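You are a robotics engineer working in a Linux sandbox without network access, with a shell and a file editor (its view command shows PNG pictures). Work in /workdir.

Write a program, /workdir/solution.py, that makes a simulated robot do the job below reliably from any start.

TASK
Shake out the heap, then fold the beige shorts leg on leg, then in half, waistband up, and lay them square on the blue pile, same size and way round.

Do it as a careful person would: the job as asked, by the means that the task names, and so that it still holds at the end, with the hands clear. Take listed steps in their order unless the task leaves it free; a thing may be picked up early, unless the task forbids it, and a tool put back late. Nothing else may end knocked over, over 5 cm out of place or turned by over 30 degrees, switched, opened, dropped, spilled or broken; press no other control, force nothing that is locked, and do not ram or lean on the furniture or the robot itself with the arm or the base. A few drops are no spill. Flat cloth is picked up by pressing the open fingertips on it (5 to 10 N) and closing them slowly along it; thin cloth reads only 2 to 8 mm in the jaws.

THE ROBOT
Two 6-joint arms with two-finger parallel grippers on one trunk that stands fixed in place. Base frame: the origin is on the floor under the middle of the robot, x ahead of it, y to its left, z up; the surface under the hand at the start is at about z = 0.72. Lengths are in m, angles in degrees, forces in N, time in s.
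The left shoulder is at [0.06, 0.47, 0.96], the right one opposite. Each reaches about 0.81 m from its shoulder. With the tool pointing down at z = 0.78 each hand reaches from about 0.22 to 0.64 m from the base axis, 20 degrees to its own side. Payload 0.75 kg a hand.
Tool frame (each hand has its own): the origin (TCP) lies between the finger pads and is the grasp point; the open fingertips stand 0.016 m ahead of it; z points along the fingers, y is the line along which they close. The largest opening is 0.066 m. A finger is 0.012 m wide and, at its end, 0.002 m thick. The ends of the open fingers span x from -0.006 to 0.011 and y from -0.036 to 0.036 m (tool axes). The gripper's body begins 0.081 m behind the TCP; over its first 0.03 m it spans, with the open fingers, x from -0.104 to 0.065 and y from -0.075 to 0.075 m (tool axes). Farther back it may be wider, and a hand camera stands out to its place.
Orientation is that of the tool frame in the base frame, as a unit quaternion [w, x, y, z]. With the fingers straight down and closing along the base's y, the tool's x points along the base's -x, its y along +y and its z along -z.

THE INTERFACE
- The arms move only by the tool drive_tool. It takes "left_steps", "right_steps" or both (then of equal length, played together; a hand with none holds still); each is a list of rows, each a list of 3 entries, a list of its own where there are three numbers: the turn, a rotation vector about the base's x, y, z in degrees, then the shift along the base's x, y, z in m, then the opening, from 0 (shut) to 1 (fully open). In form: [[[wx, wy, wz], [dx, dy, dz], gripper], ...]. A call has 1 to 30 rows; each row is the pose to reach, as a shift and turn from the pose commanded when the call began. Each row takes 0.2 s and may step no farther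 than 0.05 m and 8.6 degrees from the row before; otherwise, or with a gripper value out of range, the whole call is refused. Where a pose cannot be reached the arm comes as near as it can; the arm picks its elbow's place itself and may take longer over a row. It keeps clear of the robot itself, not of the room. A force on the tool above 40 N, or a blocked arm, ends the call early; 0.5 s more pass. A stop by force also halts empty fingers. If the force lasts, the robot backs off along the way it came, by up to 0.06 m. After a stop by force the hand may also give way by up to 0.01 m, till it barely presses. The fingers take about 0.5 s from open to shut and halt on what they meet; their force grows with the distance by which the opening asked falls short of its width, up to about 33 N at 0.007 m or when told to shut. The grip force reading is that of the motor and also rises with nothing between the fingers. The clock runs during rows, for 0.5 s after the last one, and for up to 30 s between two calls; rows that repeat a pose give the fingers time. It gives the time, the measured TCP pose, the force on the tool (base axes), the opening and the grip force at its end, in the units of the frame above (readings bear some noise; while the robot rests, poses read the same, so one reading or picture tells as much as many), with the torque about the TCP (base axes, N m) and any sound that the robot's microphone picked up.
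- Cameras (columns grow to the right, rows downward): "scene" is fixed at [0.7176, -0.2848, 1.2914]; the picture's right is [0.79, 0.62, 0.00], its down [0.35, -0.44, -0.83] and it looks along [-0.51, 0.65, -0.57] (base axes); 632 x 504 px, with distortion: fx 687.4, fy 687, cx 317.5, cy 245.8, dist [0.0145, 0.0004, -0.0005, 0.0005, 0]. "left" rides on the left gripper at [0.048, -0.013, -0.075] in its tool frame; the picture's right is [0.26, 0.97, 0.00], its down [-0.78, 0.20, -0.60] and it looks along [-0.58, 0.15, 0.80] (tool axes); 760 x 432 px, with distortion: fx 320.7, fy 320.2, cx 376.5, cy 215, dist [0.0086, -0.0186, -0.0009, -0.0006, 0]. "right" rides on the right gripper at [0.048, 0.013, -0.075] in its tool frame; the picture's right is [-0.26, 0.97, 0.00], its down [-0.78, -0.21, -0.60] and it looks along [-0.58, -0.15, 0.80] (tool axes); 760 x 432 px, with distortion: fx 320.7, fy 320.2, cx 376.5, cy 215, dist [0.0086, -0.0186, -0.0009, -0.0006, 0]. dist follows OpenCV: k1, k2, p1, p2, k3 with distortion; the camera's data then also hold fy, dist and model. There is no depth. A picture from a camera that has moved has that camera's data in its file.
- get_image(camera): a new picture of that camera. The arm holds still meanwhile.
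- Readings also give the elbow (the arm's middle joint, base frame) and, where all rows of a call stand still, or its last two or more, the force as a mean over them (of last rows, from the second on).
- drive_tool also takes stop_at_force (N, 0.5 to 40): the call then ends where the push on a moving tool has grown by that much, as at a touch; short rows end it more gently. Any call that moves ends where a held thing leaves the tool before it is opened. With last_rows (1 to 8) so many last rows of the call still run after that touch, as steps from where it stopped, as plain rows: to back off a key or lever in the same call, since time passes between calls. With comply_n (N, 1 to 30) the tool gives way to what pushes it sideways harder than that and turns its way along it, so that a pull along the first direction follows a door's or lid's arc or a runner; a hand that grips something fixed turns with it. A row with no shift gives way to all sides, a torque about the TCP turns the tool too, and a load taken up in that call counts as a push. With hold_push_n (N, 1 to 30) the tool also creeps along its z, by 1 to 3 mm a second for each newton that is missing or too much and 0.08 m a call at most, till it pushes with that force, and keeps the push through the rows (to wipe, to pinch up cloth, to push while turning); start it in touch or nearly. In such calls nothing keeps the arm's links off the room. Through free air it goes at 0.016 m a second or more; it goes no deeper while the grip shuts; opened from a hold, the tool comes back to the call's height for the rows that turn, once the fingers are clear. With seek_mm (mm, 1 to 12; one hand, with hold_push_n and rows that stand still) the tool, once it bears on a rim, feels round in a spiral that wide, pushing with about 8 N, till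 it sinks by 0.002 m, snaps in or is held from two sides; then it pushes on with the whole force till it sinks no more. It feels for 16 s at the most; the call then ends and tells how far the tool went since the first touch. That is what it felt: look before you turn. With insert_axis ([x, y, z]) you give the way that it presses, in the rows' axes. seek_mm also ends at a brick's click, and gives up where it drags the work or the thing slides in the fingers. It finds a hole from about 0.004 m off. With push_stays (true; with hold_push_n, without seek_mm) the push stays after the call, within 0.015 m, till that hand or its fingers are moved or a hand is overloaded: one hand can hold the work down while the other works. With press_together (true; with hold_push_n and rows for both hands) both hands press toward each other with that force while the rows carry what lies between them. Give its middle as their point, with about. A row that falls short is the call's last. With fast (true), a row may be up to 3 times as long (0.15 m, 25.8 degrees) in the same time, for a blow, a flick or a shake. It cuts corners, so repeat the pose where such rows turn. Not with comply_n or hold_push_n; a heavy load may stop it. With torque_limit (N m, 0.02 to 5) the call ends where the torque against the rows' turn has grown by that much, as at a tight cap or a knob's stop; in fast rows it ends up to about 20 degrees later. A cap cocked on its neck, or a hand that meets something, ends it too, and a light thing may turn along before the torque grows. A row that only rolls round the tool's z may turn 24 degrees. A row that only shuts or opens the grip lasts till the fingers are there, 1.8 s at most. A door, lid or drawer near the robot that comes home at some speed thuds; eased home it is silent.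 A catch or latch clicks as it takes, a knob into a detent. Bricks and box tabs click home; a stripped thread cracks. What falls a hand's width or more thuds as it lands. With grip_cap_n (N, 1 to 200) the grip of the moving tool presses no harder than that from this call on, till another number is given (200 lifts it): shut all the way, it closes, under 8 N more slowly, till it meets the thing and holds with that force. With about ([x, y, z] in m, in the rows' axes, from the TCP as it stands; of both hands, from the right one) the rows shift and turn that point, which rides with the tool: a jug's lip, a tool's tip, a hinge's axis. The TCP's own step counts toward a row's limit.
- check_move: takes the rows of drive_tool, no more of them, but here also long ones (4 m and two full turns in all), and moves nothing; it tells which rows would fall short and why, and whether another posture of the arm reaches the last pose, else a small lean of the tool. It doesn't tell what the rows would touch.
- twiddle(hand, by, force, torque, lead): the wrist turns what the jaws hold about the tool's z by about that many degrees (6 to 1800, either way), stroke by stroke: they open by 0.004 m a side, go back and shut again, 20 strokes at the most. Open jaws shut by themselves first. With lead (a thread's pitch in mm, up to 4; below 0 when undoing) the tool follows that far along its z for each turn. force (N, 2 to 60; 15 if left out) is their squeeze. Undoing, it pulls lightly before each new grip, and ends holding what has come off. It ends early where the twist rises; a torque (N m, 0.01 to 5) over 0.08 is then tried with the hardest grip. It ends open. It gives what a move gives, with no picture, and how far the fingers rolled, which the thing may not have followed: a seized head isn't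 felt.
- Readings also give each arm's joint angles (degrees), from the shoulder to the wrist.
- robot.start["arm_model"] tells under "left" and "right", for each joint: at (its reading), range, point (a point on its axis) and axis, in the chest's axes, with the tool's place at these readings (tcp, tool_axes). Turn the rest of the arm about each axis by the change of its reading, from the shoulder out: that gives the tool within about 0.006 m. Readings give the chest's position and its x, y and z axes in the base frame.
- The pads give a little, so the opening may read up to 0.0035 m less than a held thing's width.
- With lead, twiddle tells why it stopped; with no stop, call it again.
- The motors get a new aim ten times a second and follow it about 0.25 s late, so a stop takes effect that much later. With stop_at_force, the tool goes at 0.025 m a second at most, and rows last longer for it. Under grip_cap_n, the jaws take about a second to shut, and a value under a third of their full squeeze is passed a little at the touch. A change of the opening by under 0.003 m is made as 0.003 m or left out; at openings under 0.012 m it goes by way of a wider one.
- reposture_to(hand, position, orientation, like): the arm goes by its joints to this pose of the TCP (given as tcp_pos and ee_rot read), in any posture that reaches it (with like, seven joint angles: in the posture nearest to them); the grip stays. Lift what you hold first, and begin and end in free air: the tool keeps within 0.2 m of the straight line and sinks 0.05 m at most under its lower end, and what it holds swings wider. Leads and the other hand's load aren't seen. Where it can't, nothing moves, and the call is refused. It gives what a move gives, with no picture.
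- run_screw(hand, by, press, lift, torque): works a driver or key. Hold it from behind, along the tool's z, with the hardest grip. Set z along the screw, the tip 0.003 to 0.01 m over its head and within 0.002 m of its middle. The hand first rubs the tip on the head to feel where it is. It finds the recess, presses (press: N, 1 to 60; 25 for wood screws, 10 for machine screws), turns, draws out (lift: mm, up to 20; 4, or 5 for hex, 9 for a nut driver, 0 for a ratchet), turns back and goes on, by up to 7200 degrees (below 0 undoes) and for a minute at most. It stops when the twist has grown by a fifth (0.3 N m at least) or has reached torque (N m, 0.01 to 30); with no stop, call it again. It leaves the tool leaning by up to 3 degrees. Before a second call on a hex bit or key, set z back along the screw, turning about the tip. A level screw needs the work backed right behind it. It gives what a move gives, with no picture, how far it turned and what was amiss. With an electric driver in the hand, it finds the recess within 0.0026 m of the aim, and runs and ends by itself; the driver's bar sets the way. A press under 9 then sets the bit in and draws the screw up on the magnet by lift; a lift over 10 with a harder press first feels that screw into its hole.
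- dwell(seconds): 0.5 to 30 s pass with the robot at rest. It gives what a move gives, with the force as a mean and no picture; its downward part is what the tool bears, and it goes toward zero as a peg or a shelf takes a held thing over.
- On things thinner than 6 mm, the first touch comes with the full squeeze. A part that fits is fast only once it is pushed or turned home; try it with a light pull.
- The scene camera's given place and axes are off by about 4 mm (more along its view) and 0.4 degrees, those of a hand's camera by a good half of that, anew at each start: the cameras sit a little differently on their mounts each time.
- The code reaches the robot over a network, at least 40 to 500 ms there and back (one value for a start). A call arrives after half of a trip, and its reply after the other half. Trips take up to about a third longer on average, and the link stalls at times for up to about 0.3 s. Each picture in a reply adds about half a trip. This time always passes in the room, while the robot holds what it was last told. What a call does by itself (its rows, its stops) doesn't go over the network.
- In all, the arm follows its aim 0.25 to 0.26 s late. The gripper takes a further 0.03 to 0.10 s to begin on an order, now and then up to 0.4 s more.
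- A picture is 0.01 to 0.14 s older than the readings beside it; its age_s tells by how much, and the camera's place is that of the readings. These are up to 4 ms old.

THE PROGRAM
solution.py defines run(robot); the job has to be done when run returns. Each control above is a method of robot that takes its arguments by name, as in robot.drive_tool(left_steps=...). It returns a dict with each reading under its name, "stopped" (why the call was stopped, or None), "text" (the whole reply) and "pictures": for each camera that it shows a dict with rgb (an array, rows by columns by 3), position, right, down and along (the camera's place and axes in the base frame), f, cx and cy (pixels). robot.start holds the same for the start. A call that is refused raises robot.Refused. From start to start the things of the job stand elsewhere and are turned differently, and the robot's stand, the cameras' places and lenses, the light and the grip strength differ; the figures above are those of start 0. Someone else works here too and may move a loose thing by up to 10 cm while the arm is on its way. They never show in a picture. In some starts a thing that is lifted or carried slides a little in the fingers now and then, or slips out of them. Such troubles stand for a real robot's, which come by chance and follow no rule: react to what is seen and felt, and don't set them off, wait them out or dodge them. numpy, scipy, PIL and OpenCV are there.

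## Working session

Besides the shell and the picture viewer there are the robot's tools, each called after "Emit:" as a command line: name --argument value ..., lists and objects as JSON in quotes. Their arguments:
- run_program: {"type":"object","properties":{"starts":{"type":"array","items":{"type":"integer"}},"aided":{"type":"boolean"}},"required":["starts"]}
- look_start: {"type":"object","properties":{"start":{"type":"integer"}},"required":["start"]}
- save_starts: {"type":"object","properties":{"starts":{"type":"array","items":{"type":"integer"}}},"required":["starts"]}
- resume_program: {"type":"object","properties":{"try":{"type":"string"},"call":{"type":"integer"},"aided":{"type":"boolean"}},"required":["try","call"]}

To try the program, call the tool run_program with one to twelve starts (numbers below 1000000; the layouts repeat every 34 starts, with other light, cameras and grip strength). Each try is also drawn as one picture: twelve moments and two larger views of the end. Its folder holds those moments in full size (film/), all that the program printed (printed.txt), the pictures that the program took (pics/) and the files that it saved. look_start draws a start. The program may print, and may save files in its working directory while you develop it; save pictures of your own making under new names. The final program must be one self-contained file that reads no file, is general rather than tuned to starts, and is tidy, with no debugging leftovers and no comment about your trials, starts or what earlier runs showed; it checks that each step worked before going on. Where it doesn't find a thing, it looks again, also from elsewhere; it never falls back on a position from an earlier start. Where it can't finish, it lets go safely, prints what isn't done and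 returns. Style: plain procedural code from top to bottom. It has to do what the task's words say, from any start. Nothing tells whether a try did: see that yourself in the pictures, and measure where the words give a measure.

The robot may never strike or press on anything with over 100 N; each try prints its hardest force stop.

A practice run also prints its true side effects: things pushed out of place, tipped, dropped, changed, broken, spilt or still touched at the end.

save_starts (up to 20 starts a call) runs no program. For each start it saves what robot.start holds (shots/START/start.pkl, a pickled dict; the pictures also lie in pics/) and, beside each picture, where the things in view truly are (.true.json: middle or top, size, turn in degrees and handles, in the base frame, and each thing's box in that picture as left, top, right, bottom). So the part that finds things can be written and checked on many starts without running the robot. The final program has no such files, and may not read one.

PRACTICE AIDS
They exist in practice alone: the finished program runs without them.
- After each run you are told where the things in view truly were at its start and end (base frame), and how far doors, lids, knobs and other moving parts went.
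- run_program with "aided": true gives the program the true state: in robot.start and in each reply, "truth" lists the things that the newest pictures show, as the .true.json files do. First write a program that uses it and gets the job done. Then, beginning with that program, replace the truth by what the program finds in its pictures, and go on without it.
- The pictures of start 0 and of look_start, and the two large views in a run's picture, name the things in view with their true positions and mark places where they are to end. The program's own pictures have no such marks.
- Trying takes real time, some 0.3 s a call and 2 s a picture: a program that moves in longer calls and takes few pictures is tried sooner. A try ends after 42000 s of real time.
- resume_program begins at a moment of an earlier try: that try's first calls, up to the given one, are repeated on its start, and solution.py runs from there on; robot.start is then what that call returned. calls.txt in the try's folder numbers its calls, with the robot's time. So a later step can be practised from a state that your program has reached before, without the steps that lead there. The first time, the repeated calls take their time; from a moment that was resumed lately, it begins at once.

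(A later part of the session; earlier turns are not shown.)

```bash
cd /workdir/dev; sed -n 400,802p d_job_030.py
```

```text
    held, found = fingertip('left'), []
    for corner in find_corners(cloth, bare):
        span, to_hand = np.linalg.norm(at(corner['point'], TABLE) - held), unit(held[:2] - corner['point'])
        if (0.26 < span < 0.38 and max(edge @ to_hand for edge in corner['edges']) > 0.3
                and np.linalg.norm(corner['point'] - goal) < 0.13 and roundness(corner) < 8):
            found.append(corner)
    dev_corner(sorted(found, key=roundness), (2, 3), find_corners(cloth, bare), held)  # DEV
    return sorted(found, key=roundness)


def take_second_corner():
    """Shakes the shorts from the left hand, lays them out in a curve, and pinches the waistband's far corner."""
    goal = np.array([max(0.33, S['near'] + 0.14), min(0.05, box_corners(S['fit']['board'])[:, 1].min() - 0.24)])
    shear = np.array([[1, max(0.05 - goal[1], 0) / 0.55], [0, 1]])
    over_pile = PILE_HEIGHT * (goal[1] < 0.05)
    here, twist = S['left'][0], -inverse('left', *S['left'][:2])[0][5]
    S['tip'], S['middle'] = None, goal + [0.1, 0.08]
    move({'left': [dangle(here[:2], here[2] + 0.1, 0.05, twist, 0), dangle(goal + [0.055, 0.05], 1.41 + over_pile, 0.08)],
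          'right': [way(), rest_way('right')]})
    if not shake(['left'], 2):
        return False
    move({'left': [dangle(goal + offset @ shear, z + share * over_pile, step) for offset, z, share, step in FAN_TRACK]})
    for offset, aim, height in PEELING:
        move({'left': [dangle(goal + offset @ shear, 0.875, 0.04)]})
        if not holds(['left']):
            break
        tag('fan%d' % (100 * offset[1]))  # DEV
        cloth, bare = find_cloth(look({'right': goal + aim}, height))
        for corner in far_corners(cloth, bare, goal)[:1] if cloth is not None else ():
            if pinch({'right': corner_bite('right', corner, 0, 0.018, best_lean=28)}, cloth, 0.72):
                S['facing'] = {'left': 90, 'right': 90}
                return holds(HANDS)
    return False


def lay_flat(unroll):
    """Flings the shorts out and lets go; the right hand may first draw them on to unroll. Gives the waistband's ends."""
    lane = free_lane()
    S['middle'] = within(lane, (0.1, 0))
    if not fling(lane):
        return None
    ends = np.array([fingertip(h)[:2] + [-0.03, INSET * SIDE[h]] for h in HANDS])
    if not unroll:
        release(HANDS, BACK)
        return ends
    drag = 0.05 * towards(lane[2] - 90)
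    release(['left'], BACK)
    move({'right': [way(S['right'][0] + at(drag, 0.006), rows=4)]})
    release(['right'], BACK)
    return ends + 0.7 * drag


def coverage(bare, left, right):
    """The share of the table that is covered, of what open shorts would cover behind a waistband with these ends."""
    shape = [(0.0, 0.18), (0.2, 0.24), (0.4, 0.24), (0.4, -0.24), (0.2, -0.24), (0.0, -0.18)]
    return 1 - bare[polygon_mask(within(np.r_[(left + right) / 2, heading(left - right) - 90], shape))].mean()


def shake_out():
    """From the heap to shorts that lie open with their waistband towards the robot; gives them and their centre line."""
    if not (take_first_corner() and take_second_corner()):
        return None
    ends = lay_flat(True)
    for attempt, (least_cover, least_width) in enumerate(((1.0, 1.0), (0.9, 0.368), (0.89, 0.362), (0.87, 0.355))):
        if ends is None:
            break
        tag('flat')  # DEV
        cloth, bare = find_cloth(look({h: S['middle'] + [0.01, 0.16 * SIDE[h]] for h in HANDS}, 0.58))
        if cloth is None:
            break
        left, right = ends = waist_ends(cloth, *ends)
        width, across, down = np.linalg.norm(left - right), unit(left - right), towards(heading(left - right) - 90)
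        waist, covered = edge_point(cloth, (left + right) / 2, -down), coverage(bare, left, right)
        length = (edge_point(cloth, waist + (RISE + LEG) * down, down, 0.07) - waist) @ down
        note('flat', left, right, float(width), float(covered)); truth('flat'); note('centre', waist, float(length))  # DEV
        S['tip'] = left, unit(across - down)
        if length > 0.42 and covered > least_cover and least_width < width < 0.395:
            return cloth, waist, down, length
        if attempt == 3 or covered < 0.8 or width > 0.4 or attempt and length < 0.42:
            break
        bites = {h: edge_bite(h, end - SIDE[h] * across * INSET, -down, [heading(-SIDE[h] * across)]) for h, end in zip(HANDS, ends)}
        if pinch(bites, cloth):
            ends = lay_flat(attempt and width < 0.362)
    return None


# ---------------------------------------------------------------- folding

def free_table(overlap):
    """How far each cell lies from the table's edge, the basket and the board, whose rim may be overlapped."""
    return depth_in(box_mask(S['fit']['table']) & ~S['clutter'] & ~box_mask(S['fit']['board'], -overlap))


def clearance(room, place, corners):
    """The least room along the outline with these corners at a place."""
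    return sample(room, within(place, np.linspace(corners, np.roll(corners, 1, 0), 6))).min()


def doubled_place():
    """Where the doubled shorts are to lie: as near as there is room to where both hands reach their fold line best."""
    room = free_table(0.04)

    def cost(place):
        return (((place - HANDIEST) / [0.03, 0.04, 6]) ** 2).sum() + 3 * np.exp(-clearance(room, place, DOUBLED * [1, 1.1]) / 0.02)

    return min((np.array([x, y, turn]) for x in np.arange(0.56, 0.63, 0.01) for y in np.arange(-0.04, 0.2, 0.01)
                for turn in range(85, 110, 3)), key=cost)


def folded_place():
    """Where the corner between both folds is to lie so that the shorts trail from there square onto the pile."""
    room, goal, final = free_table(0.01), box_corners(S['pile'])[1], S['pile'][4]

    def cost(place):
        length = np.linalg.norm(goal - place[:2])
        steer = 0.19 * (final - place[2]) / length
        astray = wrap(heading(goal - place[:2]) - (final + place[2]) / 2 - 123 - steer)
        far_left, far_right, near_right = within(place, [(0.335, -0.02), (0.335, -0.25), (0, -0.25)])
        margins = np.r_[clearance(room, place, [(0, 0), (0.34, 0), (0.34, -0.2), (0.26, -0.31), (0, -0.3)]),
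                        near_right[0] - NEAREST, 0.77 - distance('left', far_left), 0.77 - distance('right', far_right)]
        return np.exp(-margins / 0.02).sum() + (steer / 25) ** 2 + (astray / 12) ** 2 + length

    return min((np.array([x, y, turn]) for x in np.arange(0.28, 0.52, 0.015) for y in np.arange(0.04, 0.46, 0.015)
                for turn in range(-45, 11, 5)), key=cost)


def hang_and_lay(span, track, lane, lean):
    """Lifts the line between the hands till both halves hang from it, then lays them down along the lane to its start."""
    tips = [fingertip(h)[:2] for h in HANDS]
    here = np.r_[np.mean(tips, 0), heading(tips[0] - tips[1]) - 90]
    S['facing'] = {h: tool_yaw(h) - here[2] for h in HANDS}
    turning = np.linspace(here, np.r_[within(lane, (0.2 * np.sign(track[0][0]), 0)), lane[2]], 5)
    rising = [(at(turning[1], 0.97), turning[1, 2], 0.05, lean)] + [(at(p, 1.17), p[2], 0.07, 0) for p in turning[2:]]
    if not (carry_between(span, rising) and shake(HANDS, 2, 2)):
        return False
    report('hung'); note('span', float(span), float(np.linalg.norm(fingertip('left') - fingertip('right'))))  # DEV
    scale = min(1, (within(lane, (0, span / 2))[0] - STAND) / max(-track[0][0] * towards(lane[2])[0], CELL))
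    return carry_between(span, [(at(within(lane, (scale * s, 0)), TABLE + z), lane[2], step, lean) for s, z, step in track])


def take_inseams(waist, down):
    """The right hand draws the waistband up till the left one can pinch both legs; gives how far from their hems it did."""
    across = towards(heading(down) + 90)
    for x, height in PULLS:
        tag('gap%d' % PULLS.index((x, height)))  # DEV
        top = waist + (x - waist[0]) * down
        hem = top + np.sqrt((RISE + LEG - 0.06) ** 2 - height ** 2) * down
        move({'right': [carry('right', at(xy, TABLE + height), tool_yaw('right'), 0.035) for xy in ((S['right'][0][:2] + top) / 2, top)]})
        report('pull', ['right'])  # DEV
        if not holds(['right']):
            break
        views = look({'left': hem - 0.027 * down}, 0.41, (10,))
        cloth, bare = find_cloth(views)
        if cloth is None:
            continue
        seam = find_inseam(views[0], edge_point(cloth, hem, down, 0.07), down)
        ends = np.array([edge_point(cloth, seam + side * across, down) for side in (0.04, -0.04)])
        inset = HEM + np.ptp(ends @ down) / 2
        line = ends.mean(0) - inset * down + np.outer(np.arange(-0.04, 0.041, CELL), across)
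        gap = line[sample(bare, line)]
        middle = (gap if len(gap) else line).mean(0)
        note('inseams', ends.mean(0), float(height), seam, middle, len(gap) * CELL, 'hem', seen_from(np.r_[hem, heading(down)], middle))  # DEV
        if len(gap) * CELL > WIDEST_GAP:
            continue
        if pinch({'left': [middle, middle - 0.002 * down, pinch_tool('left', [middle], [heading(down)], 20)]}):
            if holds(['left'], BOTH_HEMS, BULKY if (x, height) in PULLS[:2] else 0.035):
                return inset + np.ptp(ends @ down) / 4
            set_back(['left'])
    return None


def fold_legs(cloth, waist, down, length):
    """Takes the shorts up by their centre line, so that leg falls on leg, and lays them down; gives where."""
    bite = ridge_bite('right', waist + 0.004 * towards(heading(down) + 90), -down, heading(down), 0.042)
    if not pinch_layers({'right': bite}, cloth, WHOLE_BAND):
        return None
    length -= (fingertip('right')[:2] - waist) @ down
    inset = take_inseams(waist, down)
    if inset is None:
        return None
    span, place = length - inset, doubled_place()
    lane = np.r_[within(place, (LEG - inset - span / 2 - 0.007, 0.044)), place[2] - 90]
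    if not hang_and_lay(span + SLACK, LEG_TRACK, lane, 0):
        return None
    report('laid'); note('place', place)  # DEV
    S['tip'], S['middle'] = (within(place, DOUBLED[-1]), towards(place[2] + 135)), within(place, (-0.06, 0.14))
    release(HANDS, towards(place[2] - 90), 0.004)
    return place


def fold_bites(ends, place):
    """The bites at both ends of the fold line; the left hand turns aside so that the right one has its pads along it."""
    across, yaw = towards(place[2] + 90), place[2] - 90
    inners = [ridge_bite('left', ends[0], -across, yaw, MARGIN, [off]) for off in range(0, 57, 8)]
    for offs in ((0, 10), (20,), (30,), range(40, 91, 10)):
        for inner in (bite for bite in inners if bite[2] is not None):
            left = touch_point(inner[0] + 0.012 * across, inner[2]), inner[2]
            outer = ridge_bite('right', ends[1], across, yaw, 0.046, offs, left)
            if outer[2] is not None:
                dev_bites(inner, outer)  # DEV
                return {'left': inner, 'right': outer}
    return None


def take_fold_line(planned):
    """The hands pinch all layers at both ends of the line that halves the doubled shorts, if these lie neatly."""
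    for attempt in range(2):
        tag('doubled')  # DEV
        cloth, _ = find_cloth(look(dict(zip(HANDS, within(planned, [(0.09, 0.19), (-0.26, 0.15)]))), 0.55 + 0.04 * attempt))
        if cloth is None:
            continue
        place = fold_corner(cloth & ~S['clutter'], planned)
        ends = [edge_point(cloth, within(place, end), towards(place[2] + side))
                for end, side in (((-SLANT, 0), -90), ((SLANT, 0.27), 90))]
        note('doubled', place, seen_from(place, ends), 'true', seen_from(place, np.array(dev_corners())[:, :2]))  # DEV
        note('misfit', float(doubled_misfit(cloth, place)))  # DEV
        bites = fold_bites(ends, place)
        if bites is None or doubled_misfit(cloth, place) > CRUMPLED and has_time():
            return False
        if pinch_layers(bites, cloth, BOTH_LEGS) or holds(HANDS):
            return True
        for h in HANDS:
            if holds([h]):
                set_back([h])
    return False


def lay_in_half():
    """Lets the shorts fall in half from the fold line between the hands, and lays them down, waistband on top; gives where."""
    span, place = np.linalg.norm(fingertip('left') - fingertip('right')), folded_place()
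    if not hang_and_lay(span + SLACK / 2, HALF_TRACK, np.r_[within(place, (0, -0.135)), place[2]], 33):
        return None
    report('over'); note('place', place)  # DEV
    S['tip'], S['middle'] = (within(place, (RISE, -0.18)), towards(place[2] - 20)), within(place, (0.13, -0.14))
    release(['right'], towards(place[2] - 135), 0.004)
    return place


def see_folded(corner):
    """Where the folded shorts lie, whose corner the left hand holds, how far their outline is off the pile's, and their map."""
    tag('folded')  # DEV
    hand = np.r_[fingertip('left')[:2], corner[2]]
    guess = np.r_[within(hand, S['pile'][2:4] * [0.5, -0.5] - [0.03, -0.04]), corner[2]]
    behind_hand = box_mask(np.r_[within(hand, (0, 0.1)), 0.28, 0.4, corner[2]])
    for height in (0.56, 0.62):
        views = look({'right': S['middle'] + [0.02, 0.03]}, height)
        cloth, place = find_cloth(views)[0], find_shape(views, guess, hand[:2], 1)
        if cloth is not None:
            note('folded', place, 'grip', seen_from(place, hand[:2]), float(misfit(cloth, within(place, S['shape']), behind_hand))); truth('folded')  # DEV
            return place, misfit(cloth, within(place, S['shape']), behind_hand), cloth
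    return guess, np.inf, None


def fold_half(doubled):
    """Folds the doubled shorts in half, once more if they land untidily; gives where they lie and whether they are neat."""
    if not take_fold_line(doubled):
        return None, False
    for attempt in range(2):
        corner = lay_in_half()
        if corner is None:
            return None, False
        place, astray, cloth = see_folded(corner)
        astray = dev_astray(astray, attempt)  # DEV
        if astray < UNTIDY or attempt or cloth is None:
            break
        edge = edge_point(cloth, within(place, (-S['pile'][2] / 2, -0.07)), -towards(place[2]))
        if not pinch({'right': edge_bite('right', edge, -towards(place[2]), [place[2] + 90])}):
            break
    return place, astray < UNTIDY


# ---------------------------------------------------------------- stacking

def see_pile():
    """Finds where the pile's top is now; whether it was seen."""
    tag('pile')  # DEV
    guess = place_of(S['pile'])
    for swing in (SWING / 2, 0, SWING):
        kind = top_view(look({'left': guess[:2]}, 0.58, (swing,), ['right'])[0], TABLE + PILE_HEIGHT - 0.005)
        seen = np.float32(np.isin(kind, (BLUE, GREY_BLUE))) - (kind == GREEN) - np.float32(0.8) * (kind == TAN)
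        place = best_fit(seen, S['shape'], guess, guess[:2], 0.3, 60)
        note('pile', place - guess, float(seen[polygon_mask(within(place, S['shape']))].mean()))  # DEV
        if seen[polygon_mask(within(place, S['shape']))].mean() > 0.4:
            S['pile'][[0, 1, 4]] = place
            S['fit']['board'][:2] += (place - guess)[:2]
            return True
    return False


def tow_path(lead, place, jerk=0):
    """Where to draw the point lead so that the cloth trails from place onto the pile: the places on the way, and the miss."""
    grip, goal = seen_from(place, lead), place_of(S['pile']) + SPRING_BACK
    arm = grip - HEAVIEST
    trail = np.linalg.norm(arm) + 0.007 / np.linalg.norm(arm)

    def follow(x):
        points, turns = [lead], [place[2] + jerk * min(x[0] / 0.2, 1)]
        for steer in np.interp(np.linspace(0, 5, 20), range(6), x[1:]):
            points.append(points[-1] + x[0] / 20 * towards(turns[-1] + heading(arm) + steer))
            turns.append(turns[-1] + x[0] / 20 * (np.degrees(towards(steer)[1] / trail) + DRIFT))
        last = np.r_[within(np.r_[points[-1], turns[-1]], -grip), turns[-1]]
        return np.c_[points, turns], (last - goal) * [1, 1, 0.003]

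    length = np.linalg.norm((goal - place)[:2]) + 0.01
    best = least_squares(lambda x: np.r_[follow(x)[1] / 0.003, x / [0.3, 60, 60, 60, 50, 35, 25]], np.r_[length, np.zeros(6)],
                         bounds=([0] + [-60] * 6, [1.7 * length + 0.05] + [60] * 6), x_scale=[0.1] + [20] * 6, max_nfev=30)
    track, miss = follow(best.x)
    return track, np.linalg.norm(miss)


def tow(place):
    """Draws the folded shorts onto the pile by what the left hand holds, steering by the right hand's camera."""
    slope, grip = depth_in(box_mask(S['pile'])), seen_from(place, fingertip('left')[:2])
    yaw, lag = tool_yaw('left') - place[2], np.zeros(2)
    tag('carry')  # DEV
    for step, rows in enumerate((5, 5, 6, 7, 9, 13, 20)):
        lead = fingertip('left')[:2]
        track, miss = tow_path(lead, place, JERK * (step == 0))
        if np.linalg.norm(track[-1, :2] - lead) < 0.005 or not holds(['left']):
            break
        stops = track[rows:0:-max(1, int(0.035 / np.linalg.norm(track[1, :2] - lead)))][::-1]
        heights = TABLE + np.interp(sample(slope, stops), (-0.12, -0.06), (0.035, PILE_HEIGHT + LIFT))
        move({'left': [carry('left', at(stop[:2] + lag, z), yaw + stop[2]) for stop, z in zip(stops, heights)]})
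        hand = np.r_[fingertip('left')[:2], stops[-1, 2]]
        lag = np.clip(lag + (stops[-1] - hand)[:2], -0.012, 0.012)
        place = find_shape([watch()], np.r_[within(hand, -grip), hand[2]], hand[:2], 4, lifted=True)
        note('towed', float(miss), 'aim', stops[-1], 'hand', fingertip('left'), 'seen', place, 'grip', seen_from(place, hand[:2]))  # DEV
    move({'left': [carry('left', at(fingertip('left')[:2] + lag, TABLE + PILE_HEIGHT + 0.024), yaw + place[2], 0.02)]})
    release(['left'], towards(place[2] + 165), 0.004)
    return place


def towing_bite(place):
    """The left hand's pinch over the fold, next to the left edge of the folded shorts."""
    corner = within(place, S['pile'][2:4] * [-0.5, 0.5] - [0, 0.04])
    return edge_bite('left', corner, -towards(place[2]), [place[2] + 90, place[2] - 90])


def stack(place):
    """Brings the folded shorts square onto the pile; gives None when they lie there, else what is amiss."""
    if seen_from(place, fingertip('left')[:2]) @ [-1, 1] < LEVER and towing_bite(place)[2] is not None:
        note('REGRIP')  # DEV
        release(['left'], towards(place[2] + 165), 0.004)
    for attempt in range(4):
        if holds(['left']):
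            place = tow(place)
        tag('end')  # DEV
        views = look({'left': place[:2]}, 0.56, (SWING, 0), ['right'])
        place = find_shape(views, place, place[:2], 0.3)
        miss = np.abs(seen_from(place_of(S['pile']), within(place, S['shape'])) - S['shape']).max()
        note('stacked', place - place_of(S['pile']), float(miss), TR.get('folded blue shorts', {}).get('centre')); truth('end')  # DEV
        if miss < NEAT:
            blue = np.all([top_view(view, TABLE + PILE_HEIGHT / 2) == BLUE for view in views], axis=0)
            return 'the blue pile has shifted' if blobs(blue & box_mask(S['pile'], 0.12) & ~box_mask(S['pile'], 0.02)) else None
        bite = towing_bite(place)
        if attempt == 3 or tow_path(bite[1], place)[1] > 0.4 * miss:
            break
        pinch({'left': bite}, level=TABLE + (PILE_HEIGHT + 0.01) * sample(box_mask(S['pile'], 0.015), bite[1]))
    return 'the folded shorts lie %.1f cm off the pile' % (100 * miss)


# ---------------------------------------------------------------- the job

def fold_and_stack():
    """Gives None when the shorts lie folded on the pile, else what is left undone."""
    while has_time():
        flat = shake_out()
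        doubled = fold_legs(*flat) if flat else None
        place, neat = fold_half(doubled) if doubled is not None and see_pile() else (None, False)
        if neat:
            return stack(place)
        if place is not None and not has_time():
            return stack(place) or 'the shorts lie on the pile, but they are not folded neatly'
        put_down()
    return 'the shorts could not be folded neatly, and they are not on the pile'


def do_job():
    """Gives a list of what is left undone."""
    if not survey():
        return ['the table, the pile or the heap was not found, so the shorts are neither folded nor stacked']
    if S['basket'] is None:
        return [fold_and_stack()]
    home = place_of(S['basket'])
    slide_basket(far_corner())
    undone = [fold_and_stack()]
    see_basket()
    if not slide_basket(home):
        undone.append('the basket was not seen back in its place')
    return undone


def run(robot):
    S.update(robot=robot, reply=robot.start, tip=None, facing={},
             fit={'scene': np.zeros(6), 'left': np.zeros(12), 'right': np.zeros(12)})
    S['sent'] = {h: reading(h) for h in HANDS}
    for h in HANDS:
        S[h] = measured(h) + [1.0]
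    dev_start()  # DEV
    undone = do_job()
    move({h: [rest_way(h)] for h in HANDS})
    for what in filter(None, undone):
        print('Not done: %s.' % what)
```

```bash
cd /workdir/runs; for f in 02[5-9]_*/log.txt 030_*/log.txt; do n=$(grep -c '] PASS' $f); if [ "$n" -gt 1 ]; then echo "== $f"; grep -E '\] (PASS|RESULT|folded|misfit|flat|stacked)' $f | sed -E 's/^\[[0-9]+\|([0-9]+)\.[0-9]\] /\1 /; s/\[[^]]*\]//g' | awk '{printf "%s; ", $0}' | cut -c1-420; echo; fi; done 2>/dev/null | head -90
```

```text
== 028_start204/log.txt
35 PASS 0; 134 flat   0.369 0.924; 166 flat   0.375 0.959; 224 misfit 0.014; 259 folded  grip  0.018; 289 stacked  0.009 ; 289 RESULT None; 318 PASS 1; 455 PASS 2; 

== 028_start205/log.txt
24 PASS 0; 89 flat   0.37 0.958; 114 flat   0.377 0.919; 158 misfit 0.01; 185 folded  grip  0.028; 207 stacked  0.003 ; 207 RESULT None; 235 PASS 1; 322 PASS 2; 419 flat   0.472 0.819; 436 flat   0.467 0.809; 459 PASS 3; 

== 028_start206/log.txt
29 PASS 0; 96 flat   0.369 0.952; 124 flat   0.378 0.964; 172 misfit 0.016; 217 folded  grip  0.02; 241 stacked  0.008 ; 241 RESULT None; 273 PASS 1; 349 flat   0.377 0.906; 377 flat   0.383 0.974; 425 misfit 0.015; 471 folded  grip  0.024; 496 stacked  0.007 ; 496 RESULT None; 

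== 028_start207/log.txt
34 PASS 0; 122 flat   0.379 0.968; 155 flat   0.383 0.97; 215 misfit 0.014; 250 folded  grip  0.017; 282 stacked  0.014 ; 282 RESULT None; 312 PASS 1; 402 flat   0.437 0.799; 429 flat   0.44 0.791; 445 PASS 2; 

== 028_start209/log.txt
24 PASS 0; 114 flat   0.375 0.965; 140 flat   0.372 0.959; 188 misfit 0.034; 188 PASS 1; 289 flat   0.394 0.611; 314 flat   0.417 0.637; 327 PASS 2; 414 PASS 3; 478 flat   0.367 0.968; 504 flat   0.38 0.971; 

== 028_start210/log.txt
40 PASS 0; 121 PASS 1; 244 PASS 2; 335 PASS 3; 415 PASS 4; 

== 028_start211/log.txt
30 PASS 0; 122 flat   0.359 0.887; 151 flat   0.377 0.893; 184 flat   0.376 0.915; 233 misfit 0.011; 264 folded  grip  0.023; 291 stacked  0.009 ; 291 RESULT None; 323 PASS 1; 429 flat   0.41 0.729; 452 flat   0.419 0.7; 479 PASS 2; 

== 028_start217/log.txt
26 PASS 0; 89 flat   0.372 0.961; 115 flat   0.376 0.966; 165 misfit 0.01; 195 folded  grip  0.016; 217 stacked  0.003 ; 217 RESULT None; 242 PASS 1; 322 PASS 2; 460 PASS 3; 

== 028_start221/log.txt
23 PASS 0; 95 flat   0.363 0.951; 122 flat   0.381 0.966; 172 misfit 0.012; 214 folded  grip  0.013; 235 stacked  0.028 ; 235 RESULT the folded shorts lie 2.8 cm off the pile; 265 PASS 1; 393 flat   0.356 0.961; 418 flat   0.382 0.961; 463 misfit 0.019; 491 folded  grip  0.016; 513 stacked  0.007 ; 513 RESULT None; 

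== 028_start224/log.txt
27 PASS 0; 141 flat   0.349 0.901; 167 flat   0.375 0.942; 214 misfit 0.018; 244 folded  grip  0.023; 267 stacked  0.009 ; 267 RESULT None; 293 PASS 1; 382 PASS 2; 455 flat   0.381 0.755; 482 flat   0.408 0.792; 506 PASS 3; 

== 028_start226/log.txt
27 PASS 0; 92 flat   0.364 0.956; 118 flat   0.377 0.965; 170 misfit 0.016; 211 folded  grip  0.018; 233 stacked  0.011 ; 233 RESULT None; 262 PASS 1; 405 flat   0.367 0.53; 428 flat   0.359 0.52; 442 PASS 2; 

== 028_start233/log.txt
31 PASS 0; 122 flat   0.35 0.847; 149 flat   0.369 0.894; 177 flat   0.37 0.967; 226 misfit 0.022; 273 folded  grip  0.021; 299 stacked  0.023 ; 299 RESULT None; 327 PASS 1; 409 flat   0.343 0.645; 438 flat   0.357 0.672; 463 PASS 2; 

== 029_start0/log.txt
26 PASS 0; 114 flat   0.347 0.895; 141 flat   0.376 0.918; 141 PASS 1; 318 PASS 2; 399 PASS 3; 487 flat   0.396 0.848; 512 flat   0.433 0.836; 536 PASS 4; 

== 029_start12/log.txt
26 PASS 0; 89 flat   0.363 0.946; 116 flat   0.372 0.959; 161 misfit 0.014; 189 folded  grip  0.019; 213 folded  grip  0.03; 235 stacked  0.009 ; 235 RESULT None; 258 PASS 1; 338 PASS 2; 427 flat   0.45 0.876; 456 PASS 3; 

== 029_start13/log.txt
28 PASS 0; 98 flat   0.339 0.899; 125 flat   0.371 0.883; 155 flat   0.382 0.904; 155 PASS 1; 374 PASS 2; 462 PASS 3; 545 PASS 4; 

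== 029_start15/log.txt
28 PASS 0; 92 flat   0.371 0.962; 120 flat   0.386 0.938; 120 PASS 1; 314 PASS 2; 409 flat   0.344 0.614; 423 PASS 3; 489 flat   0.496 0.649; 516 PASS 4; 

== 029_start17/log.txt
25 PASS 0; 97 flat   0.37 0.938; 124 flat   0.379 0.969; 172 misfit 0.014; 201 folded  grip  0.017; 225 stacked  0.006 ; 225 RESULT None; 254 PASS 1; 383 PASS 2; 454 flat   0.391 0.735; 480 PASS 3; 

== 029_start2/log.txt
26 PASS 0; 91 flat   0.367 0.955; 117 flat   0.386 0.968; 162 misfit 0.014; 220 folded  grip  0.016; 241 stacked  0.051 ; 241 RESULT the folded shorts lie 5.1 cm off the pile; 265 PASS 1; 329 flat   0.334 0.769; 351 PASS 2; 420 flat   0.44 0.572; 444 PASS 3; 

== 029_start3/log.txt
27 PASS 0; 133 flat   0.379 0.961; 160 flat   0.37 0.969; 160 PASS 1; 234 PASS 2; 337 PASS 3; 405 flat   0.397 0.863; 431 flat   0.437 0.84; 461 PASS 4; 548 PASS 5; 

== 029_start5/log.txt
24 PASS 0; 94 flat   0.363 0.942; 120 flat   0.378 0.965; 169 misfit 0.028; 227 folded  grip  0.048; 253 folded  grip  0.035; 269 PASS 1; 391 flat   0.373 0.976; 418 flat   0.378 0.975; 465 misfit 0.017; 506 folded  grip  0.03; 529 stacked  0.027 ; 529 RESULT the folded shorts lie 2.7 cm off the pile; 

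== 029_start6/log.txt
35 PASS 0; 115 flat   0.37 0.929; 148 flat   0.382 0.947; 203 misfit 0.02; 263 folded  grip  0.028; 294 stacked  0.008 ; 294 RESULT None; 323 PASS 1; 425 PASS 2; 526 PASS 3; 

== 029_start7/log.txt
25 PASS 0; 112 flat   0.348 0.892; 138 flat   0.376 0.913; 138 PASS 1; 316 PASS 2; 401 PASS 3; 529 PASS 4; 

== 029_start8/log.txt
25 PASS 0; 128 flat   0.366 0.955; 153 flat   0.365 0.959; 178 flat   0.371 0.97; 224 misfit 0.013; 253 folded  grip  0.034; 277 folded  grip  0.022; 299 stacked  0.006 ; 299 RESULT None; 323 PASS 1; 402 PASS 2; 525 PASS 3; 

== 029_start9/log.txt
29 PASS 0; 101 flat   0.376 0.951; 130 flat   0.376 0.966; 130 PASS 1; 331 PASS 2; 419 PASS 3; 545 flat   0.445 0.723; 572 PASS 4; 

== 030_start259/log.txt
26 PASS 0; 111 flat   0.342 0.894; 137 flat   0.379 0.936; 187 misfit 0.018; 230 folded  grip  0.042; 246 PASS 1; 358 PASS 2; 476 PASS 3; 593 flat   0.406 0.382; 593 PASS 4; 

== 030_start264/log.txt
27 PASS 0; 113 flat   0.369 0.948; 138 flat   0.362 0.96; 164 flat   0.376 0.959; 209 misfit 0.016; 237 folded  grip  0.059; 262 folded  grip  0.07; 277 PASS 1; 379 PASS 2; 466 flat   0.411 0.457; 466 PASS 3; 528 flat   0.377 0.434; 528 PASS 4; 614 flat   0.356 0.474; 614 PASS 5; 
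```

```bash
cd /workdir/dev; cat t_rb.py; cat t_one.py; cat mock.py | head -60
```

```text
import re,glob,sys,pickle,numpy as np
rows=[]
for d in sorted(sum((glob.glob('/workdir/runs/%s_start*'%r) for r in sys.argv[1].split(',')),[])):
    try: L=open(d+'/log.txt').read().split('\n'); P=pickle.load(open(d+'/log.pkl','rb'))
    except Exception: continue
    cur=None
    for l in L:
        m=re.match(r'\[\d+\|([\d.]+)\] (\w+) ?(.*)',l)
        if not m: continue
        t,k,r=float(m[1]),m[2],m[3]
        if k=='doubled': cur=dict(d=d.split('/')[-1],L=[],R=[],t=t,b=None,tr=re.search(r'true (.*)',r))
        if cur is None: continue
        if k=='bites': cur['b']=r
        if k in('shut','lift'):
            w=float(re.search(r' w (\S+)',r)[1]); cur['L' if r.startswith('left') else 'R'].append(w)
        if k=='folded' and cur['R']:
            e=min((e for e in P if e['tag']=='folded'),key=lambda e:abs(e['t']-t)); c=np.array(e['truth']['beige shorts']['own_corners'])[:,:2]
            cur.update(hem=np.linalg.norm(c[0]-c[1]),W=np.linalg.norm(c[2]-c[3])); rows.append(cur); cur=None
for c in sorted(rows,key=lambda c:c['R'][-1]):
    T=np.array(eval(c['tr'][1])) if c['tr'] else np.zeros((5,2))
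    print(c['d'].replace('_start',':').ljust(8),'L %.1f'%c['L'][-1],'R',c['R'],re.findall(r'\((-?\d+, \d+)\)',c['b'] or ''),'hem %.0f W %.0f'%(c['hem']*1000,c['W']*1000),'before hem y',(T[:2,1]*1000).round().astype(int),'W y',(T[2:4,1]*1000).round().astype(int))
from t_base import *
run=int(sys.argv[1]); want=sys.argv[3].split(','); box=list(map(float,sys.argv[4].split(','))); ims=[]
for s in map(int,sys.argv[2].split(',')):
    L=runlog(run,s); S['fit']=pickle.load(open(f'/workdir/runs/{run:03d}_start{s}/state.pkl','rb'))['fit']
    for e in L:
        if e['tag'] not in want or e['h']=='scene' or len(sys.argv)>7 and not float(sys.argv[7])<e['t']<float(sys.argv[8]): continue
        W=[settle(V(e))]; im=rgbmap(W,.73); t=e['truth'].get('beige shorts'); c=np.array(t['centre'][:2])
        for i,p in enumerate(t['own_corners']): cv2.circle(im,cp(p),4,[(255,255,0),(0,255,255),(255,0,0),(255,0,255)][i],1)
        ims.append(lab(cv2.resize(pic(np.pad(im,((0,200),(0,200),(0,0))),max(c[0]-box[0],.08),max(c[0]-box[0],.08)+2*box[0],c[1]-box[1],c[1]+box[1]),(int(box[1]*2000),int(box[0]*2000))),'%d %s %.0f'%(s,e['tag'],e['t'])))
mont(ims,'/workdir/tmp/a.png',int(sys.argv[5]),int(sys.argv[6]))
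import sys,pickle,json,numpy as np,os,time
from scipy.spatial.transform import Rotation as Rot
sys.path.insert(0,'/workdir/dev')
import lib0
from u import runlog,load
from t_arm import gap
FAULT=float(os.environ.get('FAULT',0))
class R:
    class Refused(Exception): pass
    def __init__(s,n):
        s.start=pickle.load(open(f'/workdir/shots/{n%34}/start.pkl','rb')); s.r=dict(s.start); s.n=n; s.L=[]; import glob; d=sorted(glob.glob(f'/workdir/runs/02[5-7]_start{n}'))[-1]; s.state=pickle.load(open(d+'/state.pkl','rb')); s.log=pickle.load(open(d+'/log.pkl','rb')); s.txt=open(d+'/log.txt').read()
        s.c={h:(np.array(s.r[h+'_tcp_pos']),Rot.from_quat(np.roll(s.r[h+'_ee_rot'],-1))) for h in('left','right')}; s.t=time.time()
    def drive_tool(s,fast=False,**k):
        r=dict(s.r); n=0; T={}
        if time.time()-s.t>1.2: print('   compute',round(time.time()-s.t,1),g['D']['tag'])
        assert not (fast and 'hold_push_n' in k)
        for h in('left','right'):
            rows=k.get(h+'_steps')
            if rows is None: continue
            assert 1<=len(rows)<=30 and n in(0,len(rows)); n=len(rows)
            p0,R0=s.c[h];pp,RR=p0,R0;bad=0
            for w,d,gr in rows:
                p=p0+d;Q=Rot.from_rotvec(np.radians(w))*R0
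                assert np.linalg.norm(p-pp)<=(0.15 if fast else 0.05) and np.degrees((Q*RR.inv()).magnitude())<=(25.8 if fast else 8.6)
                if not lib0.ok(h,p,Q) and not bad: print(s.n,'t',round(r['time_s'],1),g['D']['tag'],'unreach',h,p.round(3),lib0.ik(h,p,Q));bad=1
                pp,RR=p,Q; T.setdefault(h,[]).append((p,Q))
                if 'clutter' in g['S'] and g['D']['tag'] not in('survey','basket') and not bad and not g['clears_clutter'](*g['with_errors'](h,p,Q,1)): print(s.n,'t',round(r['time_s'],1),g['D']['tag'],'clutter',h,p.round(3));bad=1
            if 'hold_push_n' in k: p=p-[0,0,0.003]
            s.c[h]=(p-[0,0,0.005*('hold_push_n' in k)],Q)
            r[h+'_tcp_pos']=p.tolist();r[h+'_ee_rot']=lib0.r2q(Q);r[h+'_width']=max(gr*0.066,(0.003 if g.get('LT')=='heap' else 0.005) if np.random.rand()>=FAULT else np.random.choice([0,0.002,0.012]))
        gs=[gap(*[T[h][i] if h in T else s.c[h] for h in('left','right')]) for i in range(n)]; gg=min(gs)
        if gg[0]<.115: i=gs.index(gg); print(s.n,'t',round(r['time_s'],1),g['D']['tag'],'gap',gg,'row',i,'/',n,'end',gs[-1][0],[(T[h][i] if h in T else s.c[h])[0].round(2) for h in('left','right')])
        if s.L: r.update({k:v for k,v in s.L[0]['reply'].items() if 'joint' in k})
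        r['time_s']+=0.2*n+0.7;s.r=r;s.t=time.time();return dict(r)
    def get_image(s,camera):
        s.r['time_s']+=0.3
        return {'pictures':{camera:s.start['pictures'][camera]},'truth':[]}
def fake(g):
    real=g['find_cloth']; rp=g['find_pile']; S=g['S']; A=np.array
    def find_cloth(views):
        t=g['LT']=g['D']['tag']
        if t=='heap':
            w=A(r.W[3][:2]) if not g['D'].get('restarts') else S['middle']+[-.1,-.05]; sg=1 if w[0]>S['middle'][0] else -1; w=w+sg*0.016*g['towards'](18)
            P=[w,w+sg*.15*g['towards'](153),w+sg*.21*g['towards'](198),w+sg*.15*g['towards'](243)]
        if t[:3]=='fan': h=g['fingertip']('left')[:2]; P=[h+[0,-.1],h+[-.285,-.02],h+[-.24,.2],h+[-.1,.15]]
        if t=='trail': sg=1 if g['fingertip']('left')[0]>g['fingertip']('right')[0] else -1; P=g['within'](A([.31,0,25*sg]),A([(0,0),(.12,.1),(.3,.1),(.3,-.1),(.12,-.1)])+[np.random.choice([.02,.06,.15]),0])
        D=A([(-.278,0),(0,0),(.2,.04),(.2,.305),(0,.28),(-.278,.185)]); F=np.r_[D[1:],(D*[1,-1])[:0:-1]]
        if t=='flat': a,b=g['ENDS']; g['FP']=np.r_[(a+b)/2,g['heading'](a-b)-90]; P=g['within'](g['FP'],F+[.278,0])
        if t[:3]=='gap': F[[1,-1],1]=0; P=g['within'](g['FP'],F+[.14-.035*int(t[3]),0])
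        if t=='doubled': P=g['within'](g['doubled_place'](),g['DOUBLED'])
        if t=='folded': P=g['within'](g['folded_place'](),[[0,0],[.275,0],[.275,-.18],[.21,-.2],[.21,-.31],[0,-.27]])
        m=g['polygon_mask'](A(P)); return m,~m
    def survey():
        S.update(r.state); S['fit']['left'][:]=0; S['fit']['right'][:]=0
        r.W=[e for e in r.log if e['tag']=='survey'][-1]['truth']['beige shorts']['own_corners']; S['middle']=np.mean(r.W,0)[:2]
        import re; S['basket']=A(eval(re.search(r'survey \S+ (\[.*?\]|None)',r.txt).group(1))); S['clutter']=g['box_mask'](S['basket'],0.008); return True
    g['survey']=survey
    g['find_cloth']=find_cloth; g['cloth_shift']=lambda *a:np.zeros(2); g['find_pile']=lambda v:rp(v) if g['D']['tag']=='survey' else g['box_mask'](S['pile'])
    rb=g['basket_evidence']; g['basket_evidence']=lambda v:rb(v) if g['D']['tag']=='survey' else np.float32(g['box_mask'](S['basket']))*2-1
    tv=g['top_view']; g['top_view']=lambda v,z,l='kind':np.where(g['box_mask'](S['pile']),3,1) if g['D']['tag']=='pile' else tv(v,z,l)
```

```bash
cd /workdir/dev; python3 t_rb.py 022,023,024,025,026,027,028,029,030 2>&1 | cut -c1-150
```

```text
022:14   L 9.9 R [3.8, 4.1, 3.8, 4.3] [] hem 233 W 122 before hem y [245 238] W y [142 170]
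023:45   L 6.0 R [4.4, 4.8] ['18, 20', '18, 36'] hem 33 W 88 before hem y [286 267] W y [196 218]
025:123  L 9.9 R [4.5, 4.8] ['-6, 16', '30, 36'] hem 50 W 76 before hem y [216 275] W y [171 144]
022:0    L 8.1 R [3.8, 4.1, 8.5, 4.9] [] hem 43 W 81 before hem y [276 250] W y [154 181]
026:72   L 6.1 R [5.3, 4.9] ['-23, 28', '9, 40'] hem 208 W 30 before hem y [284 254] W y [177 179]
026:153  L 8.1 R [4.9, 5.2] ['-17, 28', '15, 40'] hem 42 W 31 before hem y [244 280] W y [174 172]
030:248  L 4.9 R [6.8, 5.3] ['-18, 16', '14, 32'] hem 53 W 23 before hem y [265 237] W y [182 192]
025:115  L 5.5 R [8.6, 5.5] ['-19, 24', '13, 40'] hem 54 W 30 before hem y [257 206] W y [155 189]
023:51   L 5.3 R [4.0, 4.0, 6.3, 5.7] ['-28, 32', '24, 40'] hem 60 W 40 before hem y [264 256] W y [160 208]
026:90   L 6.9 R [6.0, 5.7] ['-20, 32', '12, 40'] hem 59 W 19 before hem y [273 262] W y [177 188]
030:253  L 5.1 R [5.7, 5.7] ['-22, 8', '10, 32'] hem 37 W 24 before hem y [157 249] W y [168 190]
022:1    L 7.5 R [8.4, 5.8] [] hem 12 W 72 before hem y [282 299] W y [144 190]
028:224  L 5.0 R [5.9, 5.9] ['-20, 16', '12, 36'] hem 41 W 29 before hem y [210 284] W y [180 191]
029:12   L 5.7 R [6.5, 5.9] ['-18, 20', '14, 36'] hem 51 W 11 before hem y [274 258] W y [170 186]
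026:55   L 5.2 R [3.6, 3.9, 6.0, 6.0] ['-29, 20', '13, 36'] hem 93 W 15 before hem y [294 240] W y [183 199]
027:181  L 5.5 R [7.2, 6.0] ['-25, 12', '17, 32'] hem 66 W 25 before hem y [287 264] W y [166 186]
027:202  L 6.6 R [3.6, 3.9, 6.3, 6.0] ['-11, 16', '23, 40'] hem 77 W 35 before hem y [271 166] W y [124 183]
028:226  L 6.3 R [6.6, 6.0] ['-31, 20', '9, 36'] hem 49 W 19 before hem y [267 261] W y [176 194]
029:17   L 5.0 R [6.0, 6.0] ['-24, 24', '16, 36'] hem 40 W 28 before hem y [232 251] W y [173 191]
022:8    L 6.8 R [6.1, 6.1] [] hem 39 W 34 before hem y [216 245] W y [191 186]
030:252  L 6.9 R [6.3, 6.1] ['-2, 12', '24, 36'] hem 56 W 7 before hem y [274 256] W y [186 187]
025:131  L 6.4 R [6.2, 6.2] ['0, 20', '16, 36'] hem 49 W 12 before hem y [253 250] W y [200 197]
026:88   L 5.1 R [6.2, 6.2] ['-22, 20', '10, 36'] hem 41 W 15 before hem y [269 254] W y [191 185]
027:189  L 6.2 R [7.0, 4.6, 7.6, 6.2] ['-12, 16', '12, 32'] hem 49 W 28 before hem y [279 232] W y [187 181]
028:221  L 7.4 R [6.4, 6.2] ['-14, 20', '28, 40'] hem 58 W 32 before hem y [236 232] W y [196 176]
030:247  L 6.5 R [6.9, 6.2] ['-23, 20', '19, 40'] hem 47 W 13 before hem y [270 246] W y [168 163]
025:35   L 7.8 R [8.7, 6.3] ['-1, 16', '15, 36'] hem 45 W 16 before hem y [255 267] W y [194 197]
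030:262  L 5.7 R [6.3, 6.3] ['-11, 20', '23, 44'] hem 40 W 17 before hem y [255 272] W y [179 195]
022:10   L 9.6 R [7.2, 6.4] [] hem 20 W 22 before hem y [258 265] W y [169 179]
030:259  L 6.2 R [6.8, 6.4] ['-53, 8', '23, 32'] hem 82 W 12 before hem y [186 270] W y [177 184]
022:27   L 5.9 R [6.7, 6.5] [] hem 24 W 51 before hem y [275 278] W y [164 196]
023:43   L 6.0 R [7.0, 6.5] ['-23, 24', '9, 36'] hem 40 W 36 before hem y [247 270] W y [176 179]
028:205  L 6.2 R [7.7, 6.5] ['-4, 12', '22, 36'] hem 44 W 15 before hem y [259 280] W y [171 191]
028:206  L 4.7 R [3.9, 4.2, 6.0, 6.5] ['-29, 24', '11, 36'] hem 101 W 30 before hem y [177 287] W y [171 172]
028:207  L 5.6 R [7.1, 6.5] ['-18, 20', '24, 40'] hem 70 W 15 before hem y [179 260] W y [182 188]
030:242  L 5.5 R [8.7, 6.6] ['0, 20', '26, 44'] hem 38 W 8 before hem y [262 252] W y [171 185]
030:240  L 4.8 R [10.4, 11.1, 7.8, 6.7] ['-31, 28', '9, 32'] hem 43 W 18 before hem y [279 260] W y [159 183]
029:8    L 7.6 R [7.6, 6.8] ['-13, 16', '21, 40'] hem 60 W 11 before hem y [257 239] W y [176 177]
027:188  L 9.0 R [6.4, 6.9] ['-10, 20', '24, 40'] hem 33 W 21 before hem y [260 265] W y [180 185]
030:271  L 5.0 R [7.7, 6.9] ['-23, 12', '9, 32'] hem 44 W 12 before hem y [276 277] W y [167 185]
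023:39   L 5.0 R [7.0, 7.0] ['-27, 28', '45, 28'] hem 145 W 56 before hem y [192 247] W y [173 155]
023:47   L 5.9 R [7.4, 7.0] ['16, 12', '26, 40'] hem 23 W 68 before hem y [276 270] W y [165 209]
026:165  L 5.5 R [7.0, 7.0] ['-28, 24', '24, 44'] hem 18 W 21 before hem y [266 265] W y [170 193]
026:46   L 6.7 R [7.8, 7.0] ['-24, 28', '18, 44'] hem 280 W 216 before hem y [258 174] W y [179 185]
028:204  L 7.3 R [7.6, 7.0] ['10, 12', '18, 36'] hem 84 W 29 before hem y [145 250] W y [187 196]
028:206  L 5.5 R [8.8, 10.4, 8.8, 7.0] ['-25, 28', '15, 40'] hem 72 W 25 before hem y [262 243] W y [195 162]
025:50   L 7.2 R [7.2, 7.2] ['-21, 24', '11, 36'] hem 43 W 11 before hem y [258 251] W y [186 192]
027:193  L 6.7 R [7.7, 7.2] ['-1, 16', '25, 36'] hem 42 W 24 before hem y [263 289] W y [190 179]
029:2    L 5.7 R [8.1, 7.3] ['-28, 32', '12, 44'] hem 55 W 38 before hem y [215 272] W y [170 194]
027:195  L 5.9 R [7.4, 7.4] ['-14, 12', '20, 36'] hem 50 W 8 before hem y [258 262] W y [181 192]
029:6    L 5.5 R [7.8, 7.4] ['-35, 8', '15, 32'] hem 143 W 29 before hem y [175 270] W y [179 184]
027:198  L 7.3 R [7.9, 7.6] ['-1, 16', '25, 40'] hem 35 W 15 before hem y [261 282] W y [188 189]
027:200  L 5.8 R [7.2, 7.6] ['-12, 16', '12, 36'] hem 46 W 12 before hem y [281 288] W y [169 185]
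028:233  L 5.8 R [7.9, 7.6] ['-14, 12', '10, 32'] hem 27 W 37 before hem y [257 251] W y [158 198]
030:243  L 5.7 R [8.0, 7.6] ['-34, 32', '14, 36'] hem 34 W 2 before hem y [262 260] W y [180 177]
023:67   L 7.7 R [8.0, 7.7] ['21, 4', '41, 40'] hem 29 W 63 before hem y [247 280] W y [181 210]
025:119  L 6.0 R [7.8, 7.7] ['-14, 24', '18, 36'] hem 51 W 74 before hem y [237 258] W y [155 199]
025:34   L 6.3 R [8.5, 8.1] ['17, 16', '27, 44'] hem 53 W 41 before hem y [225 225] W y [185 192]
029:5    L 8.8 R [3.8, 4.0, 5.3, 4.4, 7.8, 8.2] ['-36, 24', '12, 36'] hem 176 W 178 before hem y [232  94] W y [112 174]
028:211  L 6.0 R [8.1, 8.4] ['-11, 16', '23, 40'] hem 87 W 20 before hem y [177 275] W y [170 190]
028:217  L 6.1 R [8.3, 8.5] ['-22, 20', '20, 40'] hem 36 W 15 before hem y [265 275] W y [177 196]
028:221  L 6.9 R [8.7, 8.5] ['-26, 24', '14, 32'] hem 27 W 43 before hem y [268 271] W y [160 189]
025:38   L 7.4 R [3.0, 3.4, 8.9, 8.6] ['3, 24', '99, 44'] hem 67 W 52 before hem y [219 306] W y [184 187]
029:5    L 6.9 R [8.8, 9.0] ['-36, 28', '12, 36'] hem 86 W 44 before hem y [255 202] W y [208 157]
030:264  L 4.9 R [8.8, 9.0] ['-21, 20', '21, 36'] hem 207 W 132 before hem y [248 271] W y [172 187]
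030:254  L 6.2 R [9.1, 9.1] ['-21, 16', '11, 36'] hem 58 W 39 before hem y [256 274] W y [180 189]
```

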